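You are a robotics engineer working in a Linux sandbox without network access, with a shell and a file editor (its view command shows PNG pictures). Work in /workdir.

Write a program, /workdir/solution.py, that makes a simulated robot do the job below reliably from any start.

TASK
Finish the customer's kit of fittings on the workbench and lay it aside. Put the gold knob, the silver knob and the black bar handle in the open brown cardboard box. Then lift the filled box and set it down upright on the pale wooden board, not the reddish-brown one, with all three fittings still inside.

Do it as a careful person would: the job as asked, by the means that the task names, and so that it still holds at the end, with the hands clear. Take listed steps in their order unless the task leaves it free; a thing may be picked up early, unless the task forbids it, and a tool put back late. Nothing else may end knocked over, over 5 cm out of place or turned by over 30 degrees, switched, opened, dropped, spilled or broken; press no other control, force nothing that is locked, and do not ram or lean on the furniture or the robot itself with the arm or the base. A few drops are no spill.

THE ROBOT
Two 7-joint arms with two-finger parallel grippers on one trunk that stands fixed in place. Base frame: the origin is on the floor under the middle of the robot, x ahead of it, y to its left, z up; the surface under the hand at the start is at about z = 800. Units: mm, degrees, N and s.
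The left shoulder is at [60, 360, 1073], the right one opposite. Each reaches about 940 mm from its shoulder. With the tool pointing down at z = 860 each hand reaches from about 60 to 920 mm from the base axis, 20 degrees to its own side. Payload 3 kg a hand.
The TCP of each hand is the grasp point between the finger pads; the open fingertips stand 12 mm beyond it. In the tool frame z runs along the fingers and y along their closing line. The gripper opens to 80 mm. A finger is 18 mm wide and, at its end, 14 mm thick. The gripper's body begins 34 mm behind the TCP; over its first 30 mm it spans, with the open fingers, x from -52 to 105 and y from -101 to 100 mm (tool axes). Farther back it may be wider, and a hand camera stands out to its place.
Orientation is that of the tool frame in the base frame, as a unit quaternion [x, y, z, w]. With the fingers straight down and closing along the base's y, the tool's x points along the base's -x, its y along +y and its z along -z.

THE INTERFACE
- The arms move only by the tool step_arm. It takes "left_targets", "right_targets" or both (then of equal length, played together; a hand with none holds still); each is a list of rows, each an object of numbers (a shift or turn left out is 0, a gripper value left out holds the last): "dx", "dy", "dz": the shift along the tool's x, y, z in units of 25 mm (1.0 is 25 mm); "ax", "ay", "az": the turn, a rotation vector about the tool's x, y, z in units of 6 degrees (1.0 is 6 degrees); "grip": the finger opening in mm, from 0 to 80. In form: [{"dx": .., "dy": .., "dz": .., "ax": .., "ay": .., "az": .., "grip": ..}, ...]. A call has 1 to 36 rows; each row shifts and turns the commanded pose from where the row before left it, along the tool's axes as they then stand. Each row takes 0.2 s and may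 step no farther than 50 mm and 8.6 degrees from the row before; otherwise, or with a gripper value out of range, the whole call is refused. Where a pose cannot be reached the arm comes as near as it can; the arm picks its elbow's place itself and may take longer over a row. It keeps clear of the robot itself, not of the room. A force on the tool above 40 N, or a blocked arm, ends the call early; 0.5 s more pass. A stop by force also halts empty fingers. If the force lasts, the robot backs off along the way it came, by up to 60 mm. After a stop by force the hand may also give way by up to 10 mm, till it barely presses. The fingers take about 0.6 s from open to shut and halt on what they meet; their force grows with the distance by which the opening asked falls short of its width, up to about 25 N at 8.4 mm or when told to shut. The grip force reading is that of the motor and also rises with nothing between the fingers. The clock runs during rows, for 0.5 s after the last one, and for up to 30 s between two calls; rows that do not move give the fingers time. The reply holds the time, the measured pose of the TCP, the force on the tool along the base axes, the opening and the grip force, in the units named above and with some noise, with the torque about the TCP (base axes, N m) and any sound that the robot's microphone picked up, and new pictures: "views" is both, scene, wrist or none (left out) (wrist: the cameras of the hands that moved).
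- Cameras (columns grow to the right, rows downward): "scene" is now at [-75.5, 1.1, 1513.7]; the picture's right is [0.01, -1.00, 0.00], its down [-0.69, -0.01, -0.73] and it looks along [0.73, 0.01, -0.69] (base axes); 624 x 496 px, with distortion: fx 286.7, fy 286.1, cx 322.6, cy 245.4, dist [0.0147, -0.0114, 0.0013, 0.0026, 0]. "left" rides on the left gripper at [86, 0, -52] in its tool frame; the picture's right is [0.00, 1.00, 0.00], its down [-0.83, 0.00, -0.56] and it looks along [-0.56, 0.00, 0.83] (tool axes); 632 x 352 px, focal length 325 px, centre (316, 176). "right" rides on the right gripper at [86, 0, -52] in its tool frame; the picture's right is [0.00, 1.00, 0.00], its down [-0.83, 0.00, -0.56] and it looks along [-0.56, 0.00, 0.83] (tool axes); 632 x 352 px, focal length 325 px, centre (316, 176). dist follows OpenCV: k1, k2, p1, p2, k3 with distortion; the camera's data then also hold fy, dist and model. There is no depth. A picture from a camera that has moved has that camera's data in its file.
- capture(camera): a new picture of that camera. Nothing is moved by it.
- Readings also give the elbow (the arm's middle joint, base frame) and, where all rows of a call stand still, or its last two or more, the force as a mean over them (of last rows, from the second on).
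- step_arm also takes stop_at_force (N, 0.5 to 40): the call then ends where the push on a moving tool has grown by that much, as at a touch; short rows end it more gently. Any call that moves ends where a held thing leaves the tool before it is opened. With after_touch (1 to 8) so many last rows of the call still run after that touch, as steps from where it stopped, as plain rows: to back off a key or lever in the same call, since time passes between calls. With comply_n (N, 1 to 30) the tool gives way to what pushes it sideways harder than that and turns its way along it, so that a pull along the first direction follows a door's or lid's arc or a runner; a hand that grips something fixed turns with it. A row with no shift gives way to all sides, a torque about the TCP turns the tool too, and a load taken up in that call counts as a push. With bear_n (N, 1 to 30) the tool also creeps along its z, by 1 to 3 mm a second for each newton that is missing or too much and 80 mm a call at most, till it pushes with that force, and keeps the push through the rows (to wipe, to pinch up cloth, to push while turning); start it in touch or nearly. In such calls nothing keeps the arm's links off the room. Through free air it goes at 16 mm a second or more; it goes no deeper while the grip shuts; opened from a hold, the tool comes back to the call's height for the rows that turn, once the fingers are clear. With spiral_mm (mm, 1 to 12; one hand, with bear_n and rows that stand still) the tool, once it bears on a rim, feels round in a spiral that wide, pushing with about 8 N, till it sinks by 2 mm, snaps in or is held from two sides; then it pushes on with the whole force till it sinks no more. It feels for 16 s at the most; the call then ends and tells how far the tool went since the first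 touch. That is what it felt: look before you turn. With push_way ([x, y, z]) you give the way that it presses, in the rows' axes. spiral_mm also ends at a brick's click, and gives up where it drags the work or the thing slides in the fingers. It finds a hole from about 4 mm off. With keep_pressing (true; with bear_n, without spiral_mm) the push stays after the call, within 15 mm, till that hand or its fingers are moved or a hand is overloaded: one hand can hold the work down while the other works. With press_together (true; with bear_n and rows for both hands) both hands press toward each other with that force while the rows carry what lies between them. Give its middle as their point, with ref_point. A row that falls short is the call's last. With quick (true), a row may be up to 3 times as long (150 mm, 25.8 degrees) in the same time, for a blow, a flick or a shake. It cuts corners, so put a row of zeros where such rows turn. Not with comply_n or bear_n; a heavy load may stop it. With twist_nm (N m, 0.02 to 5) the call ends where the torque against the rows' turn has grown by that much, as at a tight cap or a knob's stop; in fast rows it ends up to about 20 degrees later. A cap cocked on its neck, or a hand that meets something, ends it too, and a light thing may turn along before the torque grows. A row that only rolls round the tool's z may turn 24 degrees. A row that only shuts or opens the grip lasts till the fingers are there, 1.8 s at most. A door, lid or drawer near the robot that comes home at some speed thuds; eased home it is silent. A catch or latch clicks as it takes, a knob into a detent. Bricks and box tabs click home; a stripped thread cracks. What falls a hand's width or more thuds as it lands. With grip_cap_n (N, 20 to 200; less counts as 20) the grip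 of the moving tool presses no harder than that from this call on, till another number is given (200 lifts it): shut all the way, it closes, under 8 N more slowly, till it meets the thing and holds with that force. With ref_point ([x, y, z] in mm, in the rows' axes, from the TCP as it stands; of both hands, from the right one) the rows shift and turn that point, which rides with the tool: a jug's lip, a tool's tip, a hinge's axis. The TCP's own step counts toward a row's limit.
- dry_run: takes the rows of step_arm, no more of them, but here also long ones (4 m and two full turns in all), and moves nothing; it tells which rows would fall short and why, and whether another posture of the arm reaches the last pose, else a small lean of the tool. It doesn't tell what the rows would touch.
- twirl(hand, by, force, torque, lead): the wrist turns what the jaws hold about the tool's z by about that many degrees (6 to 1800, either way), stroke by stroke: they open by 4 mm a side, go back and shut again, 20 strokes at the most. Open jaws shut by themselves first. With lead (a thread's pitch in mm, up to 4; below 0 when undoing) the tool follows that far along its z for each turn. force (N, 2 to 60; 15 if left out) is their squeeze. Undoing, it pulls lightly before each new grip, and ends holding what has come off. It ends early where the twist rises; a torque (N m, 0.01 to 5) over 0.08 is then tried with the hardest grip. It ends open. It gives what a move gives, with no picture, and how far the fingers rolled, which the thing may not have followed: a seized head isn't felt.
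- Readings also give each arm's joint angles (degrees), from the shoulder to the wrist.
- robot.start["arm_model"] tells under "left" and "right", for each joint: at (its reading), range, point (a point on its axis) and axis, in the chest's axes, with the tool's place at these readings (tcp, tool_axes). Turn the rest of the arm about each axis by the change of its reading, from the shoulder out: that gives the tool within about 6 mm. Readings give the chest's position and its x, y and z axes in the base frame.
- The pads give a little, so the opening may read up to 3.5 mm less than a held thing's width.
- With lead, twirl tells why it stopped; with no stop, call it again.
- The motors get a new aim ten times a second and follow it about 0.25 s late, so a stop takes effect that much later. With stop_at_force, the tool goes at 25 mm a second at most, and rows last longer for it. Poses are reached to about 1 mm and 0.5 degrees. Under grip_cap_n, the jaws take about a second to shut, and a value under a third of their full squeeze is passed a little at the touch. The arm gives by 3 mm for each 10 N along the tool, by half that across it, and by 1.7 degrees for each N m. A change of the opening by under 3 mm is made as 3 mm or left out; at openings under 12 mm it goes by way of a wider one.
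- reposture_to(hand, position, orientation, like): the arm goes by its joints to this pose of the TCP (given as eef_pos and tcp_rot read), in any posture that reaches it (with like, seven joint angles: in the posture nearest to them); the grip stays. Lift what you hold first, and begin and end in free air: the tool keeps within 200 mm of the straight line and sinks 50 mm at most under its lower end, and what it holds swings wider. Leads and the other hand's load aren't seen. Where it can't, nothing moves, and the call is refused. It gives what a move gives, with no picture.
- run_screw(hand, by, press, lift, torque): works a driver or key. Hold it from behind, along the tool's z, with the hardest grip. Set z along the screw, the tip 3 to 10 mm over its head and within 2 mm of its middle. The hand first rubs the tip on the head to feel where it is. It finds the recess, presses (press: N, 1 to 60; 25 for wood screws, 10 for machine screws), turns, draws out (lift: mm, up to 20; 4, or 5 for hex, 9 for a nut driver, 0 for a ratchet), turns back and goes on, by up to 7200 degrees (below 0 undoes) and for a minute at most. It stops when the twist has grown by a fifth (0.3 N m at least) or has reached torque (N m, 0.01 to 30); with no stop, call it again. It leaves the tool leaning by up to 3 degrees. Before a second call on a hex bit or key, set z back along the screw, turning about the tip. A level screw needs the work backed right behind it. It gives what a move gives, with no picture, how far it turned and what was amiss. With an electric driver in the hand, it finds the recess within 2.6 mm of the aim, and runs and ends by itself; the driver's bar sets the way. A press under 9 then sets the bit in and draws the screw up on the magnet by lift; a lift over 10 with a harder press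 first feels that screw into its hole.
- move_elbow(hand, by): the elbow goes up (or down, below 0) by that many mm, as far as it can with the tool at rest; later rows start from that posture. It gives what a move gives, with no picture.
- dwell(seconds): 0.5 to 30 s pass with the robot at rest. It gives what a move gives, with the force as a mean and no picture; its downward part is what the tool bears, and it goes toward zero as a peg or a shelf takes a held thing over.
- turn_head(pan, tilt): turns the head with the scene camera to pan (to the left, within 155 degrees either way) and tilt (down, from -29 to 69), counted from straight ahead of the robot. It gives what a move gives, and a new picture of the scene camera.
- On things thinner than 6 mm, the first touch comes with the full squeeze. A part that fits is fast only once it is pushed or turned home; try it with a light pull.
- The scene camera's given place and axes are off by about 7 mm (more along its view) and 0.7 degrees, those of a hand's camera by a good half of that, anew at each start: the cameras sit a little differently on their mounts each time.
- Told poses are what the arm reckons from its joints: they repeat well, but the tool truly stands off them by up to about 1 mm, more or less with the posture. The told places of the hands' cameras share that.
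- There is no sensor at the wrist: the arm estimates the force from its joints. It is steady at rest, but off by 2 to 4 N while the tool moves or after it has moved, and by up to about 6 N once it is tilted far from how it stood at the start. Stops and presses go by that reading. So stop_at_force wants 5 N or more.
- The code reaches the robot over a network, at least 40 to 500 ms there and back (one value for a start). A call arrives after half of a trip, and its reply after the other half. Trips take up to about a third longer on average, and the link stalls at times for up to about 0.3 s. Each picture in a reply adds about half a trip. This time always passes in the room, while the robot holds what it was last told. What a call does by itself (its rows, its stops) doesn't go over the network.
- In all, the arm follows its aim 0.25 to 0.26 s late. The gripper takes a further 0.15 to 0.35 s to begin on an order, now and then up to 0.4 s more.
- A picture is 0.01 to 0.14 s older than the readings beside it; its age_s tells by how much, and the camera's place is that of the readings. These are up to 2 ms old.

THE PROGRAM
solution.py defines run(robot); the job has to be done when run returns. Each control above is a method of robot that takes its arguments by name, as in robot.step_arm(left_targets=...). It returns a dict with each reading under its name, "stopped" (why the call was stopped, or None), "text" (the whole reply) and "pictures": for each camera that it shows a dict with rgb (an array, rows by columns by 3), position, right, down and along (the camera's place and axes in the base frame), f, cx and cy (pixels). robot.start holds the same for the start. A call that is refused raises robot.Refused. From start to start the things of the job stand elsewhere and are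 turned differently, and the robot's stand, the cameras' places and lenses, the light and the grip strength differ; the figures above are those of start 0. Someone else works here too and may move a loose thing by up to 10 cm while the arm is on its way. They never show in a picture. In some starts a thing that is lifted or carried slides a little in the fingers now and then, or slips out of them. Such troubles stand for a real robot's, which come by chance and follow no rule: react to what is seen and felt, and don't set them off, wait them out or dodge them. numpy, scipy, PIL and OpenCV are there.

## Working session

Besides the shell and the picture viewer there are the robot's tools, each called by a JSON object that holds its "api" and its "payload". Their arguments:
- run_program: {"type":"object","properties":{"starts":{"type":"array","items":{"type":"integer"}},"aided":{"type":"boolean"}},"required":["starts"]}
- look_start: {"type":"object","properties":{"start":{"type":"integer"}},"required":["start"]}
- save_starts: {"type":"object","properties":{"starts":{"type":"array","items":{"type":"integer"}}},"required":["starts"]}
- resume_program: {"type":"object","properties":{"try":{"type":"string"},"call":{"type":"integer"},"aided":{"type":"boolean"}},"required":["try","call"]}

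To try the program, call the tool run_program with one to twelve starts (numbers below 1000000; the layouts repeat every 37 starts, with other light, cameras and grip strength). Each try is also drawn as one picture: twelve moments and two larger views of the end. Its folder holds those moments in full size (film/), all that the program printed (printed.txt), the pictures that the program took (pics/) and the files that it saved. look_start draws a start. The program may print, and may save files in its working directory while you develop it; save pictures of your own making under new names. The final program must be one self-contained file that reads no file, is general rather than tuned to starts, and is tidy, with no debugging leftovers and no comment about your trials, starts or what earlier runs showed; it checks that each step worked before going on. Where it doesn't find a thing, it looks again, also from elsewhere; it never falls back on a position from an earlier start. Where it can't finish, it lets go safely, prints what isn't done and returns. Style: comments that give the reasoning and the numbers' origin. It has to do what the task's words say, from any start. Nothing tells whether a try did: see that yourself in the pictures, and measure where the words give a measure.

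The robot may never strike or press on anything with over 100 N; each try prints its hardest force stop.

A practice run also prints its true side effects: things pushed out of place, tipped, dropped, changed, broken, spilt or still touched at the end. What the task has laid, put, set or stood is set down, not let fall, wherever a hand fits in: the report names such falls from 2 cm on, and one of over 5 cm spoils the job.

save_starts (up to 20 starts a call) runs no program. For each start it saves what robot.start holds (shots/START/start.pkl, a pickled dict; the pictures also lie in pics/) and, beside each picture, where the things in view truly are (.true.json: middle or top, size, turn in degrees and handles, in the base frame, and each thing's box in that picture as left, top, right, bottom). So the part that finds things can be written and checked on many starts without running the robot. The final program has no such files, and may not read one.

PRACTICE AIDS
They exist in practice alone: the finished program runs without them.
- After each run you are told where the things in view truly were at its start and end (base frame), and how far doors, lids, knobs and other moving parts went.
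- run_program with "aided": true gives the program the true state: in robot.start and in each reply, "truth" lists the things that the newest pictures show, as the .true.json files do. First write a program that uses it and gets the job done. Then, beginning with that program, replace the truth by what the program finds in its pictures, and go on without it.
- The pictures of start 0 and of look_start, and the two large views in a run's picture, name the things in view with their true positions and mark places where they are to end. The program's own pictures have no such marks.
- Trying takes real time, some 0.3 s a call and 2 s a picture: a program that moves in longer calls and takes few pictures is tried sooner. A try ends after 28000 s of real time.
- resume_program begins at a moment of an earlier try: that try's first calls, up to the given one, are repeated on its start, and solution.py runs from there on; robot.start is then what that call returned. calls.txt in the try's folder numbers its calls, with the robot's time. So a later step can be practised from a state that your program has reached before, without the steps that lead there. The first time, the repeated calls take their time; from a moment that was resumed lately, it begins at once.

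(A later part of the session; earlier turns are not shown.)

```bash
cd /workdir && ls . src dev runs | head -100 && wc -l src/*.py && cat dev/build.sh && cat src/a_head.py src/b_geom.py src/c_shapes.py
```

```text
.:
dev
pics
runs
shots
solution.py
src
start0

dev:
build.sh
cal.pkl
cal.py
cal2.py
cal3.py
clut.py
common.py
data.py
det.pkl
det.py
det2.py
e1.py
e2.py
e3.py
e4.py
e5.py
e6.py
fing.py
hook.py
lib0.py
list.py
m0.png
m1.png
m2.png
m3.png
m4.png
m5.png
m6.png
meas.py
mont.py
mount.pkl
plan0.py
plan1.py
shift.py
show.py
slips.py
sum.py
t.png
t2.png
tile.py

runs:
003_start0
004_start0
005_start7
006_start7
007_start37
007_start38
007_start39
007_start40
007_start46
007_start47
007_start48
007_start50
007_start53
007_start58
007_start59
007_start71
008_start0
008_start11
008_start5
009_start11
009_start7
010_start11
011_start48
011_start85
012_start11
013_start10
013_start11
013_start13
013_start16
014_start10
015_start10

src:
a_head.py
b_geom.py
c_shapes.py
d_view.py
e_find.py
f_plan.py
g_arm.py
h_job.py
   56 src/a_head.py
  116 src/b_geom.py
  116 src/c_shapes.py
  129 src/d_view.py
  107 src/e_find.py
  229 src/f_plan.py
  113 src/g_arm.py
  324 src/h_job.py
 1190 total
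#!/bin/bash
cd /workdir; cat src/*.py > solution.py; [ "$1" = final ] || cat dev/hook.py >> solution.py; [ -n "$2" ] && cat $2 >> solution.py; python3 -c "import ast;ast.parse(open('solution.py').read())"; python3 -m pyflakes solution.py 2>/dev/null | grep -v redefinition; wc -l solution.py
"""Pack two knobs and a bar handle into the open box, then set the box on the pale board.

The things are found by fitting their edge models to the pictures of the hand cameras. Each
grasp is chosen among many so that the wide gripper clears the box both where it takes a thing
and where it sets it down. Every step is checked, by look and by feel, and is done again if
it failed. Units: mm, degrees, N. A tool pose is (x, y, z, yaw, pitch) in the base frame.
"""
from collections import namedtuple
from copy import copy
from itertools import islice, product

import cv2
import numpy as np
from scipy import ndimage
from scipy.spatial import Delaunay, cKDTree
from scipy.spatial.transform import Rotation

# ---------------------------------------------------------------------------- sizes

BENCH = 800.0                        # height of the bench top, as the task gives it
BOX = np.array([140.0, 100.0])       # half the outer length and width of the box
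BOX_HEIGHT, WALL = 80.0, 4.5         # its floor is as thick as its walls
BOARD = np.array([125.0, 65.0])      # half the length and width of the pale board
BOARD_HEIGHT = 12.0
KNOB_HEAD, KNOB_FOOT, KNOB_HEIGHT = 15.5, 9.0, 26.0   # radii of its two ends, and its length
BAR = np.array([80.0, 5.0, 6.0])     # half sizes of the handle's bar
POST_AT, POST_HALF, POST_END = 64.0, 4.5, 31.0        # posts: along the bar, half width, reach

SHOULDER = {"left": np.array([60.0, 360.0, 1073.0]), "right": np.array([60.0, -360.0, 1073.0])}
# From the arm model: shoulder to wrist at full stretch, the wrist's offset from the tool's
# axis, and the TCP's distance from that offset.
STRETCH, WRIST_OFFSET, WRIST_TO_TCP = 719.0, 88.0, 207.0
# The last joint turns 164 degrees either way from a tool yaw of -45 (left) or 45 (right),
# counted from the bearing of the hand as seen from its shoulder.
YAW_MIDDLE, YAW_RANGE = {"left": -45.0, "right": 45.0}, 145.0
TOOL_DOWN = np.diag([-1.0, 1.0, -1.0])
CAMERA_MOUNT = np.array([86.0, 0.0, -52.0])           # in the tool frame, as told
CAMERA_SIGHT = np.array([-0.56, 0.0, 0.83])
# Where things of the job can stand: the part of the bench that the hands reach.
AREA_LOW, AREA_HIGH = np.array([380.0, -720.0]), np.array([1100.0, 720.0])

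# The TCP travels this high: 36 mm are left between the rim and a thing that hangs 14 mm under it.
TRAVEL = BENCH + BOX_HEIGHT + 50
# The box is carried over the tools on the bench (31 mm at most, plus its own sag), and yet so
# low that it would come to no harm if it slipped.
BOX_LIFT = 42.0
FITTINGS = ("gold knob", "silver knob", "bar handle")
TRIES = 10                           # for each fitting, and for the box


class Snag(Exception):
    """A step didn't go as planned."""


class Missing(Snag):
    """A search of the whole bench didn't turn a thing up."""


# ---------------------------------------------------------------------------- geometry

def wrap(angle, period=360.0):
    return (angle + period / 2) % period - period / 2


def about_z(yaw):
    c, s = np.cos(np.radians(yaw)), np.sin(np.radians(yaw))
    return np.array([[c, -s, 0.0], [s, c, 0.0], [0.0, 0.0, 1.0]])


def tool_axes(yaw, pitch):
    """Fingers down, turned about the vertical, then pitched about their closing line.

    A positive pitch raises the side that carries the camera."""
    c, s = np.cos(np.radians(pitch)), np.sin(np.radians(pitch))
    return about_z(yaw) @ TOOL_DOWN @ np.array([[c, 0.0, s], [0.0, 1.0, 0.0], [-s, 0.0, c]])


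def to_base(place, points):
    """Points of a thing whose foot stands at place = (x, y, z, yaw), in the base frame."""
    return np.asarray(points, float) @ about_z(place[3]).T + place[:3]


def to_own(place, points):
    return (np.asarray(points, float) - place[:3]) @ about_z(place[3])


def outside(points, half):
    """Distance of points from a centred rectangle, below 0 inside it."""
    over = np.abs(points[..., :2]) - half
    return np.linalg.norm(np.maximum(over, 0), axis=-1) + np.minimum(over.max(axis=-1), 0)


def block(low, high, spacing=8.0):
    """Points all over the faces of a block."""
    axes = [np.linspace(a, b, int(np.ceil((b - a) / spacing)) + 1) for a, b in zip(low, high)]
    points = np.array(list(product(*axes)))
    return points[(np.isclose(points, low) | np.isclose(points, high)).any(axis=1)]


def ring(radius, z, count=24):
    angle = np.linspace(0, 2 * np.pi, count, endpoint=False)
    return np.c_[radius * np.cos(angle), radius * np.sin(angle), np.full(count, z)]


def patch(half, z, middle=(0, 0)):
    """Points all over a level rectangle."""
    steps = product(np.linspace(-1, 1, 9), np.linspace(-1, 1, 5))
    return np.array([(middle[0] + i * half[0], middle[1] + j * half[1], z) for i, j in steps])


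def thinned(points, cell=5.0):
    """The points as seen from above, one for each cell."""
    return points[np.unique(np.round(points[:, :2] / cell), axis=0, return_index=True)[1]]


def finger_points(opening):
    """Both fingers in the tool frame: 14 mm thick at their ends, 26 mm at their roots."""
    gap = opening / 2
    one = np.vstack([block((-9, gap, -12), (9, gap + 14, 12)),
                     block((-11, gap, -34), (11, gap + 26, -18))])
    return np.vstack([one, one * [1, -1, 1]])


# The rest of the hand in the tool frame, within the spans that the task gives: the flat body,
# the counterweight-like block behind it, the camera before it, and the wrist.
HAND_POINTS = np.vstack([block((-22, -101, -60), (22, 101, -34)),
                         block((-28, -103, -100), (28, 103, -60), 14),
                         block((-52, -17, -92), (-30, 17, -44)),
                         block((76, -14, -90), (112, 14, -49)),
                         block((-46, -46, -150), (46, 46, -100), 20)])


def spare_reach(hand, tcp, yaw, pitch):
    """How far the arm is from full stretch with the TCP at these points."""
    along = tool_axes(yaw, pitch)[:, 2]
    span = tcp - WRIST_TO_TCP * along - SHOULDER[hand]
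    axial = span @ along
    radial = np.sqrt(np.maximum((span ** 2).sum(axis=-1) - axial ** 2, 0))
    return STRETCH - np.hypot(axial, radial - WRIST_OFFSET)


def wrist_turn(hand, tcp, yaw):
    """How far this yaw takes the last joint from its middle."""
    span = np.asarray(tcp)[..., :2] - SHOULDER[hand][:2]
    return wrap(yaw - np.degrees(np.arctan2(span[..., 1], span[..., 0])) - YAW_MIDDLE[hand])


def way(hand, start, end):
    """The change from one pose to another, with the yaw turned the way that the wrist allows."""
    change = np.subtract(end, start)
    bearings = [np.degrees(np.arctan2(*(pose[:2] - SHOULDER[hand][:2])[::-1]))
                for pose in (start, end)]
    change[3] = (wrist_turn(hand, end[:3], end[3]) - wrist_turn(hand, start[:3], start[3])
                 + bearings[1] - bearings[0])
    return change


def at_height(pose, z):
    return np.array([*pose[:2], z, *pose[3:]])


def strain(hand, tcp, yaw, pitch):
    """A cost that rises near the arm's limits and is infinite beyond them."""
    spare, turn = spare_reach(hand, tcp, yaw, pitch), np.abs(wrist_turn(hand, tcp, yaw))
    cost = (np.maximum(50 - spare, 0) / 20) ** 2 + (np.maximum(turn - 110, 0) / 20) ** 2
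    return np.where((spare < 8) | (turn > YAW_RANGE), np.inf, cost)


def tightness(clearance, least, ample):
    """A cost that rises as a clearance shrinks from ample to least, and is infinite below."""
    cost = 4 * (np.maximum(ample - clearance, 0) / (ample - least)) ** 2
    return np.where(clearance < least, np.inf, cost)


# ---------------------------------------------------------------------------- edge models

# Points along a solid's convex edges, with the edge's direction, the outward normals of the
# two faces that meet there, and the length of edge that each point stands for.
Edges = namedtuple("Edges", "point tangent normal_a normal_b length")


def loft(rings, spacing):
    """The edges of the solid that joins these counter-clockwise rings, from its foot up."""
    rings = np.array(rings, float)
    rings = np.concatenate([rings[:1] * 0 + rings[0].mean(axis=0), rings,
                            rings[-1:] * 0 + rings[-1].mean(axis=0)])
    ahead = np.roll(rings, -1, axis=1)
    normal = np.cross(ahead[1:] - rings[:-1], rings[1:] - ahead[:-1])
    normal /= np.linalg.norm(normal, axis=-1, keepdims=True)
    middle = (rings[:-1] + rings[1:] + ahead[:-1] + ahead[1:]) / 4
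    rows = []
    for i, k in product(range(1, len(rings) - 1), range(rings.shape[1])):
        sides = [(ahead[i, k], (i - 1, k))]
        if i < len(rings) - 2:
            sides.append((rings[i + 1, k], (i, k - 1)))
        for end, other in sides:
            start, span = rings[i, k], end - rings[i, k]
            if (middle[other] - start) @ normal[i, k] > 0:
                continue
            length = np.linalg.norm(span)
            count = int(np.ceil(length / spacing))
            rows += [(start + span * (j + 0.5) / count, span / length, normal[i, k],
                      normal[other], length / count) for j in range(count)]
    return Edges(*map(np.array, zip(*rows)))


def rectangle(half, z, middle=(0, 0)):
    return [(middle[0] + i * half[0], middle[1] + j * half[1], z)
            for i, j in ((1, 1), (-1, 1), (-1, -1), (1, -1))]


def tipped(edges, about_x, middle):
    """The solid tipped about its x axis, resting on z = 0 with this point over the origin."""
    turn = Rotation.from_euler("x", about_x, degrees=True).as_matrix()
    point = (edges.point - middle) @ turn.T
    point[:, 2] -= point[:, 2].min()
    return Edges(point, *(v @ turn.T for v in edges[1:4]), edges.length)


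BOX_EDGES = loft([rectangle(BOX, 0), rectangle(BOX, BOX_HEIGHT), rectangle(BOX - WALL, BOX_HEIGHT),
                  rectangle(BOX - WALL, WALL)], 6)
BOARD_EDGES = loft([rectangle(BOARD, 0), rectangle(BOARD, BOARD_HEIGHT)], 5)
# The handle's origin lies under the middle of its bar, and its posts point along y.
POST = np.array([POST_HALF, (POST_END - BAR[1]) / 2])
POST_MIDDLES = [(side * POST_AT, BAR[1] + POST[1]) for side in (-1, 1)]
HANDLE_EDGES = Edges(*map(np.concatenate, zip(
    loft([rectangle(BAR, 0), rectangle(BAR, 2 * BAR[2])], 4),
    *(loft([rectangle(POST, BAR[2] - POST_HALF, m), rectangle(POST, BAR[2] + POST_HALF, m)], 2)
      for m in POST_MIDDLES))))
# A knob stands on its head; above that come its shoulder, its stem and its flared foot.
KNOB_EDGES = loft([ring(r, z) for r, z in ((13, 0), (KNOB_HEAD, 3), (KNOB_HEAD, 6), (6, 11),
                                           (6, 22), (KNOB_FOOT, KNOB_HEIGHT))], 2)

# One way that a thing can lie: its edges, the height of its outline from above, the yaws to
# try, patches of its surface that show its colour, the places where it can be held, and patches
# of ground beside it that have to be yellower than it is.
Lie = namedtuple("Lie", "edges height yaws patches holds ground", defaults=((), ()))
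# A hold: where in the thing's frame, the tool's yaw there, the thing's width, and a cost.
Hold = namedtuple("Hold", "x y yaw width cost")
Thing = namedtuple("Thing", "name lie place")

ALL_ROUND = [Hold(0, 0, yaw, 2 * KNOB_HEAD, 0) for yaw in range(0, 360, 15)]
KNOB_LIES = [
    Lie(KNOB_EDGES, 6, [0], [np.vstack([ring(12, 7), ring(5, KNOB_HEIGHT, 12)])], ALL_ROUND),
    # After a fall it may stand on its foot, or lie on the rims of its head and foot, which
    # tips it by 18 degrees more than a right angle.
    Lie(tipped(KNOB_EDGES, 180, (0, 0, 0)), 21, [0], [ring(9, KNOB_HEIGHT)], ALL_ROUND),
    Lie(tipped(KNOB_EDGES, 108, (0, 0, 6)), 12, range(0, 360, 10),
        [np.vstack([patch((8, 2), 24), patch((3, 5), 15, (0, -12))])],
        [Hold(0, 0, yaw, 2 * KNOB_HEAD, 0) for yaw in (90, 270)])]
# The handle is best held across the middle of its bar. Where it lies along a wall of the box,
# the wide gripper fits only at a post.
BAR_HOLDS = [Hold(x, 0, yaw, 2 * BAR[1], (x / 30) ** 2)
             for x in (0, -15, 15, -30, 30, -45, 45) for yaw in (0, 180)]
POST_HOLDS = [Hold(x, y + 2, yaw, 2 * POST_HALF, 4) for x, y in POST_MIDDLES for yaw in (90, 270)]
# Wood or card on both sides tells the bar from the bench's edge and from a steel blade.
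BESIDE_BAR = [patch((50, 2), 0, (0, y)) for y in (-16, 16)]
HANDLE_LIES = [
    Lie(HANDLE_EDGES, 2 * BAR[2], range(0, 360, 3),
        [patch((35, 2), 2 * BAR[2], (x, 0)) for x in (-38, 38)]
        + [patch((1.5, 9), BAR[2] + POST_HALF, middle) for middle in POST_MIDDLES],
        BAR_HOLDS + POST_HOLDS, BESIDE_BAR),
    # After a fall it may lie on the back of its bar, with the posts up.
    Lie(tipped(HANDLE_EDGES, 90, (0, 0, BAR[2])), 2 * BAR[1], range(0, 180, 3),
        [patch((25, 2), 2 * BAR[1], (x, 0)) for x in (-27, 27)], BAR_HOLDS[:10], BESIDE_BAR)]

# For each thing: its lies, the least score of its outline, and the spans of its redness and
# yellowness (see tones) against the bench. The spans take in light and shade; they tell gold
# from silver, the pale board from the reddish one, and the handle from its shadow.
Kind = namedtuple("Kind", "lies least redness yellowness")
KINDS = {
    "box": Kind([Lie(BOX_EDGES, BOX_HEIGHT, range(0, 180, 2), [patch(BOX - 20, BOX_HEIGHT)])],
                0.33, (0.07, 0.22), (0.02, 0.26)),
    "board": Kind([Lie(BOARD_EDGES, BOARD_HEIGHT, range(0, 180, 2),
                       [patch(BOARD - 12, BOARD_HEIGHT)])], 0.42, (-0.01, 0.08), (0.0, 0.13)),
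    "gold knob": Kind(KNOB_LIES, 0.33, (-0.04, 0.17), (-0.04, 0.6)),
    "silver knob": Kind(KNOB_LIES, 0.33, (-0.25, 0.01), (-0.5, -0.04)),
    "bar handle": Kind(HANDLE_LIES, 0.3, (-0.25, 0.01), (-0.5, -0.04))}


def body(thing):
    """Points all along a thing's edges, in the base frame."""
    return to_base(thing.place, thing.lie.edges.point)


def contains(box, thing):
    return (thing.place[2] > box.place[2] + WALL / 2
            and outside(to_own(box.place, body(thing)), BOX).max() < 0)
```

```bash
cd /workdir && cat src/d_view.py src/e_find.py
```

```text
# ---------------------------------------------------------------------------- pictures

def tones(rgb):
    """Log brightness, redness and yellowness: exposure and colour cast only shift these."""
    r, g, b = np.log(rgb.astype(np.float32) + 12).transpose(2, 0, 1)
    return np.dstack([(r + g + b) / 3, r - g, (r + g) / 2 - b])


def edge_field(image, blur=1.2):
    """Each pixel's edge as a vector of twice its angle, near 1 long on the ridge of a clear edge.

    Colour counts double, since shadows hardly change it. An edge is measured against its
    surroundings, so that one glaring edge can't outvote the rest of an outline."""
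    smooth = cv2.GaussianBlur(image * np.float32([1, 2, 2]), (0, 0), blur)
    gx, gy = (cv2.Sobel(smooth, cv2.CV_32F, i, 1 - i, scale=1 / 8) for i in (1, 0))
    field = np.dstack([(gx * gx - gy * gy).sum(axis=2), 2 * (gx * gy).sum(axis=2)])
    strength = np.sqrt(np.linalg.norm(field, axis=2)) + 1e-6
    around = cv2.GaussianBlur(strength, (0, 0), 2.5 * blur)
    return field / (strength * (1.5 * around + 0.02))[..., None]


def across(directions):
    """What edge_field holds on an edge that runs in these directions."""
    angle = 2 * np.arctan2(directions[..., 0], -directions[..., 1])
    return np.stack([np.cos(angle), np.sin(angle)], axis=-1)


def sample(image, pixels):
    """The image between its pixels; 0 outside it."""
    flat = pixels.reshape(-1, 2).astype(np.float32)
    grid = np.resize(flat, (len(flat) // 1024 + 1, 1024, 2))
    values = cv2.remap(image, grid, None, cv2.INTER_LINEAR).reshape(-1, *image.shape[2:])
    return values[:len(flat)].reshape(*pixels.shape[:-1], *image.shape[2:])


class View:
    """One picture of a hand camera, with that camera's place.

    mount is the camera's place in the tool frame, and bench_tone how it shows the bare bench.
    The mask `free` leaves out the picture's border and the fingers."""

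    def __init__(self, reply, hand, mount=CAMERA_MOUNT, bench_tone=0.0):
        picture = reply["pictures"][hand]
        self.axes = np.array([picture["right"], picture["down"], picture["along"]], float)
        self.focal, self.centre = picture["f"], np.array([picture["cx"], picture["cy"]]) - 0.5
        self.tcp = np.array(reply[f"{hand}_eef_pos"], float)
        self.tool = Rotation.from_quat(reply[f"{hand}_tcp_rot"]).as_matrix()
        self.eye = self.tcp + self.tool @ mount
        self.tones = tones(picture["rgb"])
        self.bench_tone = bench_tone
        self.field = edge_field(self.tones)
        # Grain and soft shadows stay under 0.7; the outlines of things rise over it.
        self.marks = cv2.dilate(np.float32(np.linalg.norm(self.field, axis=2) > 0.7), np.ones((5, 5)))
        self.free = np.zeros(self.tones.shape[:2], np.float32)
        self.free[3:-3, 3:-3] = 1
        for finger in np.split(finger_points(reply[f"{hand}_opening"]), 2):
            self.free[self.cover(self.tcp + finger @ self.tool.T)] = 0

    def project(self, points):
        seen = (points - self.eye) @ self.axes.T
        return self.centre + self.focal * seen[..., :2] / np.maximum(seen[..., 2:], 1)

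    def grain(self, point):
        """The mm that a pixel spans at this point."""
        return np.linalg.norm(point[:3] - self.eye) / self.focal

    def cover(self, points):
        """A mask of the pixels that the hull of these points covers, a little enlarged."""
        mask = np.zeros(self.free.shape, np.uint8)
        ahead = points[(points - self.eye) @ self.axes[2] > 10]
        if len(ahead):
            cv2.fillConvexPoly(mask, cv2.convexHull(np.int32(self.project(ahead))), 1)
        return cv2.dilate(mask, np.ones((7, 7), np.uint8)) > 0

    def only(self, mask):
        """This view with all but these pixels left out."""
        view = copy(self)
        view.free = self.free * mask
        return view

    def shows(self, points):
        return sample(self.free, self.project(points)) > 0.9

    def marked(self, points):
        """Which of these points are shown on the outline of something."""
        return self.shows(points) & (sample(self.marks, self.project(points)) > 0.5)

    def tone(self, points):
        """The median tones, against the bench's, at those of these points that are shown."""
        values = sample(self.tones, self.project(points))[self.shows(points)]
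        return np.median(values, axis=0) - self.bench_tone if len(values) else np.full(3, np.nan)

    def outline(self, edges, place):
        """The model's outline as seen from here: its points, and the edges expected at them.

        The second is weighted by length, so that the whole outline would sum to 1."""
        sight = to_own(place, self.eye) - edges.point
        on = (sight * edges.normal_a).sum(axis=1) * (sight * edges.normal_b).sum(axis=1) < 0
        points = to_base(place, edges.point[on])
        pixels = self.project(points)
        span = self.project(points + edges.tangent[on] @ about_z(place[3]).T) - pixels
        weight = edges.length[on] / edges.length[on].sum() * self.shows(points)
        return edges.point[on][weight > 0], (across(span) * weight[:, None])[weight > 0]


def true_mount(views):
    """Where a hand camera truly sits, from where its pictures show the open fingers.

    The side of each finger that faces the camera (x = 9) has a dark pad that ends at z = 10 and
    borders on bright steel at y = 49.5. The search covers three times the stated error."""
    run = np.linspace(0, 1, 8)
    border = np.c_[np.full(8, 9), np.full(8, 49.5), 9 - 11 * run]
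    tip = np.c_[np.full(8, 9), 41 + 7.5 * run, np.full(8, 10)]
    edge, brighter = np.vstack([border, tip]), np.repeat([[0, 0.5, 0], [0, 0, 0.7]], 8, axis=0)
    edge, brighter = (np.vstack([v, v * [1, -1, 1]]) for v in (edge, brighter))
    best = np.zeros(3)
    for step, count in ((0.6, (17, 17, 26)), (0.15, (5, 5, 8))):
        shifts = best + step * np.array(list(product(*(range(-n, n + 1) for n in count))))
        score = np.zeros(len(shifts))
        for view in views:
            light = cv2.GaussianBlur(view.tones[..., 0], (0, 0), 1.2)
            bright, dark = (sample(light, view.project(
                view.tcp + side @ view.tool.T - (shifts @ view.axes)[:, None]))
                for side in (edge + brighter, edge - brighter))
            score += (np.tanh((bright - dark) / 0.4) * (np.minimum(bright, dark) > 2)).sum(axis=1)
        best = shifts[score.argmax()]
    return CAMERA_MOUNT + best @ views[0].axes @ views[0].tool


# ---------------------------------------------------------------------------- finding things

def plan_view(view, z, low, high, cell):
    """The picture's edges and its mask on the level z, from above; columns run along x."""
    x, y = np.meshgrid(np.arange(low[0], high[0], cell), np.arange(low[1], high[1], cell))
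    pixels = view.project(np.dstack([x, y, np.full_like(x, z)]))
    nearest = view.grain(np.array([*view.eye[:2], z]))
    image = cv2.GaussianBlur(view.tones, (0, 0), max(0.4 * cell / nearest, 0.3))
    free = cv2.erode(np.float32(sample(view.free, pixels) > 0.9), np.ones((5, 5), np.uint8))
    return edge_field(sample(image, pixels), 1.0) * free[..., None], free


def guesses(view, lie, level, low, high, cell=2.0):
    """The places in this area where the lie's outline from above matches the picture, best first."""
    edges = lie.edges
    rim = ((edges.normal_a[:, 2] * edges.normal_b[:, 2] < 1e-6) & (np.abs(edges.tangent[:, 2]) < 0.7)
           & (np.abs(edges.point[:, 2] - lie.height) < 7))
    radius = int(np.linalg.norm(edges.point[rim, :2], axis=1).max() / cell) + 2
    low, high = low - radius * cell, high + radius * cell
    field, free = plan_view(view, level + lie.height, low, high, cell)
    column, row, width, depth = cv2.boundingRect(np.uint8(free))
    if min(width, depth) == 0:
        return []
    field = np.pad(field[row:row + depth, column:column + width], [(radius,) * 2] * 2 + [(0, 0)])
    scores = []
    for yaw in lie.yaws:
        template = np.zeros((2 * radius + 1, 2 * radius + 1, 2), np.float32)
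        at = np.int32(np.round(edges.point[rim] @ about_z(yaw).T / cell)) + radius
        np.add.at(template, (at[:, 1], at[:, 0]),
                  across(edges.tangent[rim] @ about_z(yaw).T) * edges.length[rim, None])
        scores.append(cv2.matchTemplate(field, template, cv2.TM_CCORR))
    best, turn = np.max(scores, axis=0), np.argmax(scores, axis=0)
    peaks = np.argwhere((best == ndimage.maximum_filter(best, 5)) & (best > 0))
    peaks = peaks[np.argsort(-best[tuple(peaks.T)])[:150]]
    return [np.array([*(low + cell * np.array([column + j, row + i])), level, lie.yaws[turn[i, j]]])
            for i, j in peaks]


def fit(view, edges, place, turns=True):
    """Slide and turn the model, in ever finer steps, onto the edges in the picture.

    Gives the place, how well the shown part of the outline matches (0 to about 1), and how
    large that part is (0 to 1)."""
    place = np.array(place, float)
    radius = np.linalg.norm(edges.point[:, :2], axis=1).max()
    shifts = np.array(list(product(range(-3, 4), range(-3, 4), [0])))
    for step in np.array([1.8, 1.0, 0.35]) * view.grain(place):
        yaws = np.degrees(step / radius) * 1.5 * (np.arange(-2, 3) if turns else np.zeros(1))
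        points, expected = view.outline(edges, place)
        shown = np.linalg.norm(expected, axis=1).sum()
        if shown == 0:
            return place, 0.0, 0.0
        moved = np.array([to_base(place + [0, 0, 0, yaw], points) for yaw in yaws])
        pixels = view.project(moved[:, None] + step * shifts[:, None])
        score = (sample(view.field, pixels) * expected).sum(axis=(2, 3))
        i, j = np.unravel_index(score.argmax(), score.shape)
        place += [*(step * shifts[j]), yaws[i]]
    return place, score.max() / shown, shown


def has_colour(view, kind, lie, place):
    """Whether the picture shows some of the thing's patches, and all of those in its colour."""
    shown = np.array([view.tone(to_base(place, points))[1:] for points in lie.patches])
    shown = shown[~np.isnan(shown[:, 0])]
    low, high = np.transpose([kind.redness, kind.yellowness])
    if len(shown) == 0 or not ((low < shown) & (shown < high)).all():
        return False
    return not any(view.tone(to_base(place, points))[2] < shown[:, 1].mean() + 0.05
                   for points in lie.ground)


def find(name, view, level, low, high):
    """The places in this area where the thing seems to rest on this level, each with its score.

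    A little of an outline can match by chance, so the score also rises with the part shown."""
    kind, found = KINDS[name], []
    for lie in kind.lies:
        likely = (guess for guess in guesses(view, lie, level, low, high)
                  if has_colour(view, kind, lie, guess))
        for guess in islice(likely, 5):
            place, match, shown = fit(view, lie.edges, guess, len(lie.yaws) > 1)
            # The other lies come of a fall, so they have to match clearly better.
            score = match * shown / (shown + 0.3) * (1.0 if lie is kind.lies[0] else 0.9)
            if score > kind.least and has_colour(view, kind, lie, place):
                found.append((score, Thing(name, lie, place)))
    return found


def ground_view(view, box, inside):
    """The part of the picture that looks in at the box's mouth, or else the part beside the box."""
    if inside:
        mouth = block((*(WALL - BOX), BOX_HEIGHT), (*(BOX - WALL), BOX_HEIGHT))
        return view.only(view.cover(to_base(box.place, mouth)))
    return view.only(~view.cover(body(box)))


def stands_still(view, box):
    """Whether the box's long and short edges, as far as shown, are both where they were."""
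    edges = box.lie.edges
    for axis in (0, 1):
        along = np.abs(edges.tangent[:, axis]) > 0.9
        _, match, shown = fit(view, Edges(*(v[along] for v in edges)), box.place)
        if shown > 0.12 and match < 0.35:
            return False
    return True
```

```bash
cd /workdir && cat src/f_plan.py src/g_arm.py
```

```text
# ---------------------------------------------------------------------------- planning

# A grasp: the tool's pose in the thing's frame, the thing's width there, and the opening that
# the fingers come and go with.
Grasp = namedtuple("Grasp", "pose width opening")
# Pitching lifts the camera over a wall of the box and lengthens the reach.
PITCHES = (0, 10, 20, 30, -10)
# Clearances, least and ample. The box and the fittings are placed to about 3 mm by a close look.
FROM_WALL, FROM_THING = (4.5, 14.0), (3.0, 12.0)


def cheapest(choices):
    """The possible ones of these choices, whose first item is their cost, best first."""
    return sorted((choice for choice in choices if choice[0] < np.inf), key=lambda choice: choice[0])


def held_pose(place, grasp):
    """The tool's pose when it holds, by this grasp, a thing that stands at this place."""
    return np.array([*to_base(place, grasp.pose[:3]), place[3] + grasp.pose[3], grasp.pose[4]])


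def held_place(pose, grasp):
    """Where the thing is when the tool holds it by this grasp at this pose."""
    yaw = pose[3] - grasp.pose[3]
    return np.array([*(pose[:3] - about_z(yaw) @ grasp.pose[:3]), yaw])


def under(height, points, pose):
    """Those of the tool's points that come lower than this height at the pose, thinned."""
    points = points @ tool_axes(*pose[3:]).T + pose[:3]
    return thinned(points[points[:, 2] < height])


def gaps(points, others):
    """For each set of points, its least distance from these things, as seen from above."""
    if not others:
        return np.full(points.shape[:-2], np.inf)
    tree = cKDTree(np.vstack([thinned(body(other), 2.0) for other in others])[:, :2])
    return tree.query(points[..., :2], distance_upper_bound=FROM_THING[1])[0].min(axis=-1)


def beside(thing, things):
    """The other low things that stand on the same ground: in the box, or out of it."""
    return [other for other in things.values() if other.name not in ("box", thing.name)
            and contains(things["box"], other) == contains(things["box"], thing)]


def low_grasp(hold, pitch):
    """The grasp with the fingertips on the ground.

    Only there do the pads' faces meet a knob's widest ring; higher up, its sloping side wedges
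    it out of them. Pitched fingers stand on a corner, which goes 3 mm past the hold."""
    c, s = np.cos(np.radians(pitch)), abs(np.sin(np.radians(pitch)))
    point = about_z(hold.yaw) @ [np.sign(pitch) * (3 + 12 * s - 9 * c), 0, 12 * c + 9 * s]
    return Grasp(np.array([*(point + [hold.x, hold.y, 0]), hold.yaw, pitch]), hold.width, hold.width + 15)


def grasps(hand, thing, things, view, tried):
    """The ways for this hand to take the thing where it lies, each with a cost, cheapest first.

    Those like the poses already tried in vain cost more."""
    box, found = things["box"], []
    side = -1 if contains(box, thing) else 1
    for hold, pitch in product(thing.lie.holds, PITCHES):
        grasp = low_grasp(hold, pitch)
        pose = held_pose(thing.place, grasp)
        cost = hold.cost + (pitch / (10 if "knob" in thing.name else 20)) ** 2
        cost += sum(3 * np.exp(-(wrap(pose[3] - old[3]) / 30) ** 2 - ((pitch - old[4]) / 10) ** 2)
                    for old in tried)
        cost += max(strain(hand, tcp, *pose[3:]) for tcp in (pose[:3], at_height(pose, TRAVEL)[:3]))
        if cost == np.inf:
            continue
        fingers = finger_points(grasp.opening)
        low = under(box.place[2] + BOX_HEIGHT + 5, np.vstack([HAND_POINTS, fingers]), pose)
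        from_wall = (side * outside(to_own(box.place, low), BOX - WALL / 2)).min() - WALL / 2
        tips = under(thing.place[2] + KNOB_HEIGHT + 3, fingers, pose)
        cost += tightness(from_wall, *FROM_WALL)
        cost += tightness(gaps(tips, beside(thing, things)), *FROM_THING)
        if cost == np.inf:
            continue
        # Edges in the picture, where the fingers are to come down, tell of a rag or a tool.
        lanes = np.vstack([patch((12, 10), 2, (0, y * (hold.width / 2 + 17))) for y in (-1, 1)])
        lanes = to_base(np.array([*pose[:2], thing.place[2], pose[3]]), lanes)
        found.append((float(cost + 30 * view.marked(lanes).mean()), grasp))
    return cheapest(found)


def places_in_box(hand, thing, grasp, things):
    """Where in the box this hand can set the thing down by this grasp, with costs.

    The gripper is 200 mm wide and sinks under the rim, so it has to lie roughly along the box,
    and the TCP stays within 32 mm of the box's middle in that direction."""
    box, found = things["box"], []
    packed = [other for other in things.values()
              if other.name in FITTINGS and other.name != thing.name and contains(box, other)]
    grid = np.array(list(product(range(-32, 33, 4), range(-72, 73, 6), [WALL])), float)
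    fingers = finger_points(grasp.opening)
    for yaw in (turn + flip for turn in range(-30, 31, 10) for flip in (90, 270)):
        pose = np.array([0, 0, grasp.pose[2], yaw, grasp.pose[4]])
        place = held_place(pose, grasp)
        load = thinned(to_base(place, thing.lie.edges.point))
        low = np.vstack([load, under(BOX_HEIGHT + 1, np.vstack([HAND_POINTS, fingers]), pose)])
        room = BOX - WALL - np.maximum(low.max(axis=0) + grid, -low.min(axis=0) - grid)[:, :2]
        tcp = to_base(box.place, grid + pose[:3])
        cost = tightness(room.min(axis=1), *FROM_WALL) + np.maximum(*(
            strain(hand, tcp + [0, 0, rise], box.place[3] + yaw, pose[4])
            for rise in (0, TRAVEL - tcp[0, 2])))
        spots, cost = grid[cost < np.inf], cost[cost < np.inf]
        if len(spots) == 0:
            continue
        tips = np.vstack([load, under(KNOB_HEIGHT + 3, fingers, pose)])
        cost += tightness(gaps(to_base(box.place, spots[:, None] + tips), packed), *FROM_THING)
        if thing.name != "bar handle":
            # The knobs go toward one end and off the middle line, to leave the handle a lane.
            ends = [np.sign(to_own(box.place, other.place[:3])[0]) for other in packed]
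            along = spots[:, 0] * ends[0] if ends else np.abs(spots[:, 0])
            cost += (32 - along) / 12 + np.maximum(45 - np.abs(spots[:, 1]), 0) / 20
        best = cost.argmin()
        found.append((cost[best], np.array([*to_base(box.place, spots[best] + place[:3]),
                                            box.place[3] + place[3]])))
    return cheapest(found)


def carry_route(start, end):
    """The poses from where a fitting is taken to where it is set down."""
    return [start, at_height(start, TRAVEL), at_height(end, TRAVEL), end]


def packing_plans(thing, things, view, tried=()):
    """The ways to get the fitting into the box: (cost, hand, grasp, poses), cheapest first."""
    ways = [(cost, hand, grasp) for hand in SHOULDER
            for cost, grasp in grasps(hand, thing, things, view, tried)]
    plans, ends = [], {}
    for cost, hand, grasp in cheapest(ways):
        if len(plans) >= 8 and cost > cheapest(plans)[2][0]:
            break
        # All round a standing knob, the grasps of one pitch fit into the same places.
        key = (hand, grasp.pose[4], *(() if len(thing.lie.yaws) == 1 else grasp.pose))
        if key not in ends:
            ends[key] = [(extra, held_pose(place, grasp))
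                         for extra, place in places_in_box(hand, thing, grasp, things)[:3]]
        start = held_pose(thing.place, grasp)
        plans += [(cost + extra + abs(way(hand, start, end)[3]) / 180, hand, grasp,
                   carry_route(start, end)) for extra, end in ends[key]]
    return cheapest(plans)


def bare_places(things, views):
    """Places on the bench that the box could be shifted to, with costs.

    The best are bare in these wide pictures, clear of the job's other things, and where both
    hands reach in with ease: some 650 mm straight ahead."""
    box = things["box"]
    cells = np.array(list(product(range(380, 1000, 6), range(-400, 401, 6), [BENCH])))
    views = [view.only(~view.cover(body(box))) for view in views]
    doubtful = (np.any([view.marked(cells) for view in views], axis=0)
                | ~np.any([view.shows(cells) for view in views], axis=0))
    # The ground under the box, and under its own shadow, is known to be bare.
    doubtful = cells[doubtful & (outside(to_own(box.place, cells), BOX) > 25)]
    others = [thinned(body(other)) for other in things.values()
              if other.name != "box" and not contains(box, other)]
    others = np.vstack(others + [np.zeros((1, 3))])
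    found = []
    for x, y, turn in product(range(570, 791, 20), range(-160, 161, 20), range(-75, 91, 15)):
        place = np.array([x, y, BENCH, box.place[3] + turn])
        cost = (tightness(outside(to_own(place, others), BOX).min(), 15, 60)
                + (outside(to_own(place, doubtful), BOX) < 10).sum() / 4
                + ((x - 650) ** 2 + y ** 2) / 70 ** 2 + (turn / 90) ** 2)
        found.append((float(cost), place))
    return cheapest(found)


def with_box_at(place, things):
    """The things as they stand once the box, with what is in it, has come to this place."""
    box, moved = things["box"], dict(things)
    for name, thing in things.items():
        if name == "box" or name in FITTINGS and contains(box, thing):
            moved[name] = thing._replace(place=np.array([
                *to_base(place, to_own(box.place, thing.place[:3])),
                thing.place[3] + place[3] - box.place[3]]))
    return moved


def box_plans(things, goal):
    """The ways to carry the box by a wall to the goal: (cost, hand, grasp, poses), cheapest first.

    The fingers take the wall opposite the point of balance, or the box would swing in them. A
    long wall is nearer to that point, and so it takes little more than half the torque."""
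    box, found = things["box"], []
    # A fitting weighs about a sixth of the filled box.
    balance = sum((to_own(box.place, things[name].place[:3])[:2] / 6 for name in FITTINGS
                   if name in things and contains(box, things[name])), np.zeros(2))
    for hand, axis, side, flip, pitch, end_turn in product(
            SHOULDER, (0, 1), (-1, 1), (0, 180), PITCHES[:4], (0, 180)):
        point = balance.copy()
        point[axis] = side * (BOX[axis] - WALL / 2)
        # As deep a grip as leaves 5 mm between the hand and the rim.
        z = BOX_HEIGHT + 5 - (HAND_POINTS @ tool_axes(0, pitch)[2]).min()
        grasp = Grasp(np.array([*point, z, flip + 90 * (1 - axis), pitch]), WALL, 40)
        start, end = held_pose(box.place, grasp), held_pose(goal + [0, 0, 0, end_turn], grasp)
        turn = way(hand, start, end)[3]
        # The box turns about its own middle, so that it sweeps the least room.
        poses = [held_pose(np.array([*(box.place[:2] + share * (goal - box.place)[:2]),
                                     BENCH + BOX_LIFT, box.place[3] + share * turn]), grasp)
                 for share in np.linspace(0, 1, int(abs(turn) / 15) + 2)]
        poses = [start, *poses, end]
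        cost = (max(strain(hand, pose[:3], *pose[3:]) for pose in poses) + 8 * (1 - axis)
                + (pitch / 15) ** 2 + (turn / 90) ** 2)
        found.append((float(cost), hand, grasp, poses))
    return cheapest(found)


def viewpoints(hand, now, point, height, axis=None):
    """Poses from which the hand's camera sees the point from this height, with costs.

    The best look nearly straight down, with the picture's long side along the axis."""
    found = []
    for yaw, pitch in product(range(0, 360, 10), (0, 10, 25)):
        axes = tool_axes(yaw, pitch)
        sight = axes @ CAMERA_SIGHT
        pose = np.array([*(point + sight * height / sight[2] - axes @ CAMERA_MOUNT), yaw, pitch])
        cost = strain(hand, pose[:3], yaw, pitch) + ((25 - pitch) / 12) ** 2
        cost += np.abs(way(hand, now, pose)[3]) / 120 + max(450 - pose[0], 0) / 30
        if axis is not None:
            cost += (wrap(yaw + 90 - axis, 180) / 30) ** 2
        found.append((float(cost), pose))
    return cheapest(found)


# ---------------------------------------------------------------------------- moving

REST = {"dx": 0.0}                   # a row that stands still
EMPTY = 2.0                          # fingers that shut to less than this hold nothing


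class Arm:
    """One arm with its gripper and its camera."""

    def __init__(self, robot, hand):
        self.robot, self.hand, self.reply = robot, hand, robot.start
        self.mount, self.bench_tone = CAMERA_MOUNT, 0.0
        self.side = 1 if hand == "left" else -1

    @property
    def axes(self):
        return Rotation.from_quat(self.reply[f"{self.hand}_tcp_rot"]).as_matrix()

    @property
    def pose(self):
        axes = self.axes
        return np.array([*self.reply[f"{self.hand}_eef_pos"],
                         *np.degrees([np.arctan2(-axes[0, 1], axes[1, 1]), np.arcsin(axes[2, 0])])])

    @property
    def opening(self):
        return self.reply[f"{self.hand}_opening"]

    def rows(self, poses, step, turn):
        """Rows that lead through these poses, of at most so many mm and degrees each."""
        rows, start = [], self.pose
        tcp, axes = start[:3], self.axes
        for end in poses:
            change = way(self.hand, start, end)
            count = int(max(np.linalg.norm(change[:3]) / step, np.hypot(*change[3:]) / turn)) + 1
            for pose in start + change * np.arange(1, count + 1)[:, None] / count:
                turned = tool_axes(*pose[3:])
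                spin = Rotation.from_matrix(axes.T @ turned).as_rotvec(degrees=True)
                values = np.r_[(pose[:3] - tcp) @ axes / 25, spin / 6].tolist()
                rows.append(dict(zip(("dx", "dy", "dz", "ax", "ay", "az"), values)))
                tcp, axes = pose[:3], turned
            start = end
        return rows

    def play(self, rows, **options):
        """Run the rows, 36 to a call. Gives why they were stopped, or None."""
        for first in range(0, len(rows), 36):
            self.reply = self.robot.step_arm(**{f"{self.hand}_targets": rows[first:first + 36]},
                                             **options)
            if self.reply["stopped"]:
                return self.reply["stopped"]
        return None

    def reaches(self, *poses):
        try:
            reply = self.robot.dry_run(**{f"{self.hand}_targets": self.rows(poses, 300, 45)})
        except self.robot.Refused:
            return False
        return f"{self.hand} hand would fall short" not in reply

    def move(self, *poses, step=40, turn=7):
        """Go through free air. What is left of the way, as after a sag, is made up once."""
        for _ in range(2):
            stopped = self.play(self.rows(poses, step, turn) + [REST] * 2)
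            if stopped:
                raise Snag(f"the {self.hand} hand was {stopped}")
            poses = poses[-1:]
            if np.abs(way(self.hand, self.pose, poses[0])).max() < 2:
                return
        raise Snag(f"the {self.hand} hand didn't get to {poses[0][:3].round()}")

    def rise(self, z=TRAVEL, step=25):
        if self.pose[2] < z - 2:
            self.move(at_height(self.pose, z), step=step)

    def sink(self, pose, slow, force):
        """Go down to the pose, the last mm so slowly (5 mm/s) that a touch is gentle.

        Gives whether something was touched on the way."""
        if self.pose[2] > pose[2] + slow and self.play(
                self.rows([at_height(pose, pose[2] + slow)], 5, 7), stop_at_force=force + 3):
            return True
        return bool(self.play(self.rows([pose], 1, 7) + [REST], stop_at_force=force))

    def grip(self, opening):
        """The rows at rest cover the gripper's delay of up to 0.75 s."""
        self.play([{"grip": float(opening)}] + [REST] * 3)

    def look(self):
        self.play([REST], views="wrist")
        return View(self.reply, self.hand, self.mount, self.bench_tone)

    def survey(self):
        """A wide picture of this hand's half of the bench."""
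        self.rise()
        self.move(np.array([560, 290 * self.side, 1210, 0, 15]))
        return self.look()

    def calibrate(self):
        """Learn the camera's mount from the open fingers, and its colour cast from the bench."""
        self.grip(80)
        view = self.survey()
        self.mount = true_mount([view, View(self.robot.start, self.hand)])
        self.bench_tone = view.tone(patch((200, 350), BENCH, (750, 280 * self.side)))

    def park(self):
        """Stand clear of the work and of the other arm."""
        parked = np.array([430, 480 * self.side, 1120, 0, 0])
        if np.linalg.norm(self.pose[:3] - parked[:3]) > 20:
            self.rise()
            self.move(parked)
```

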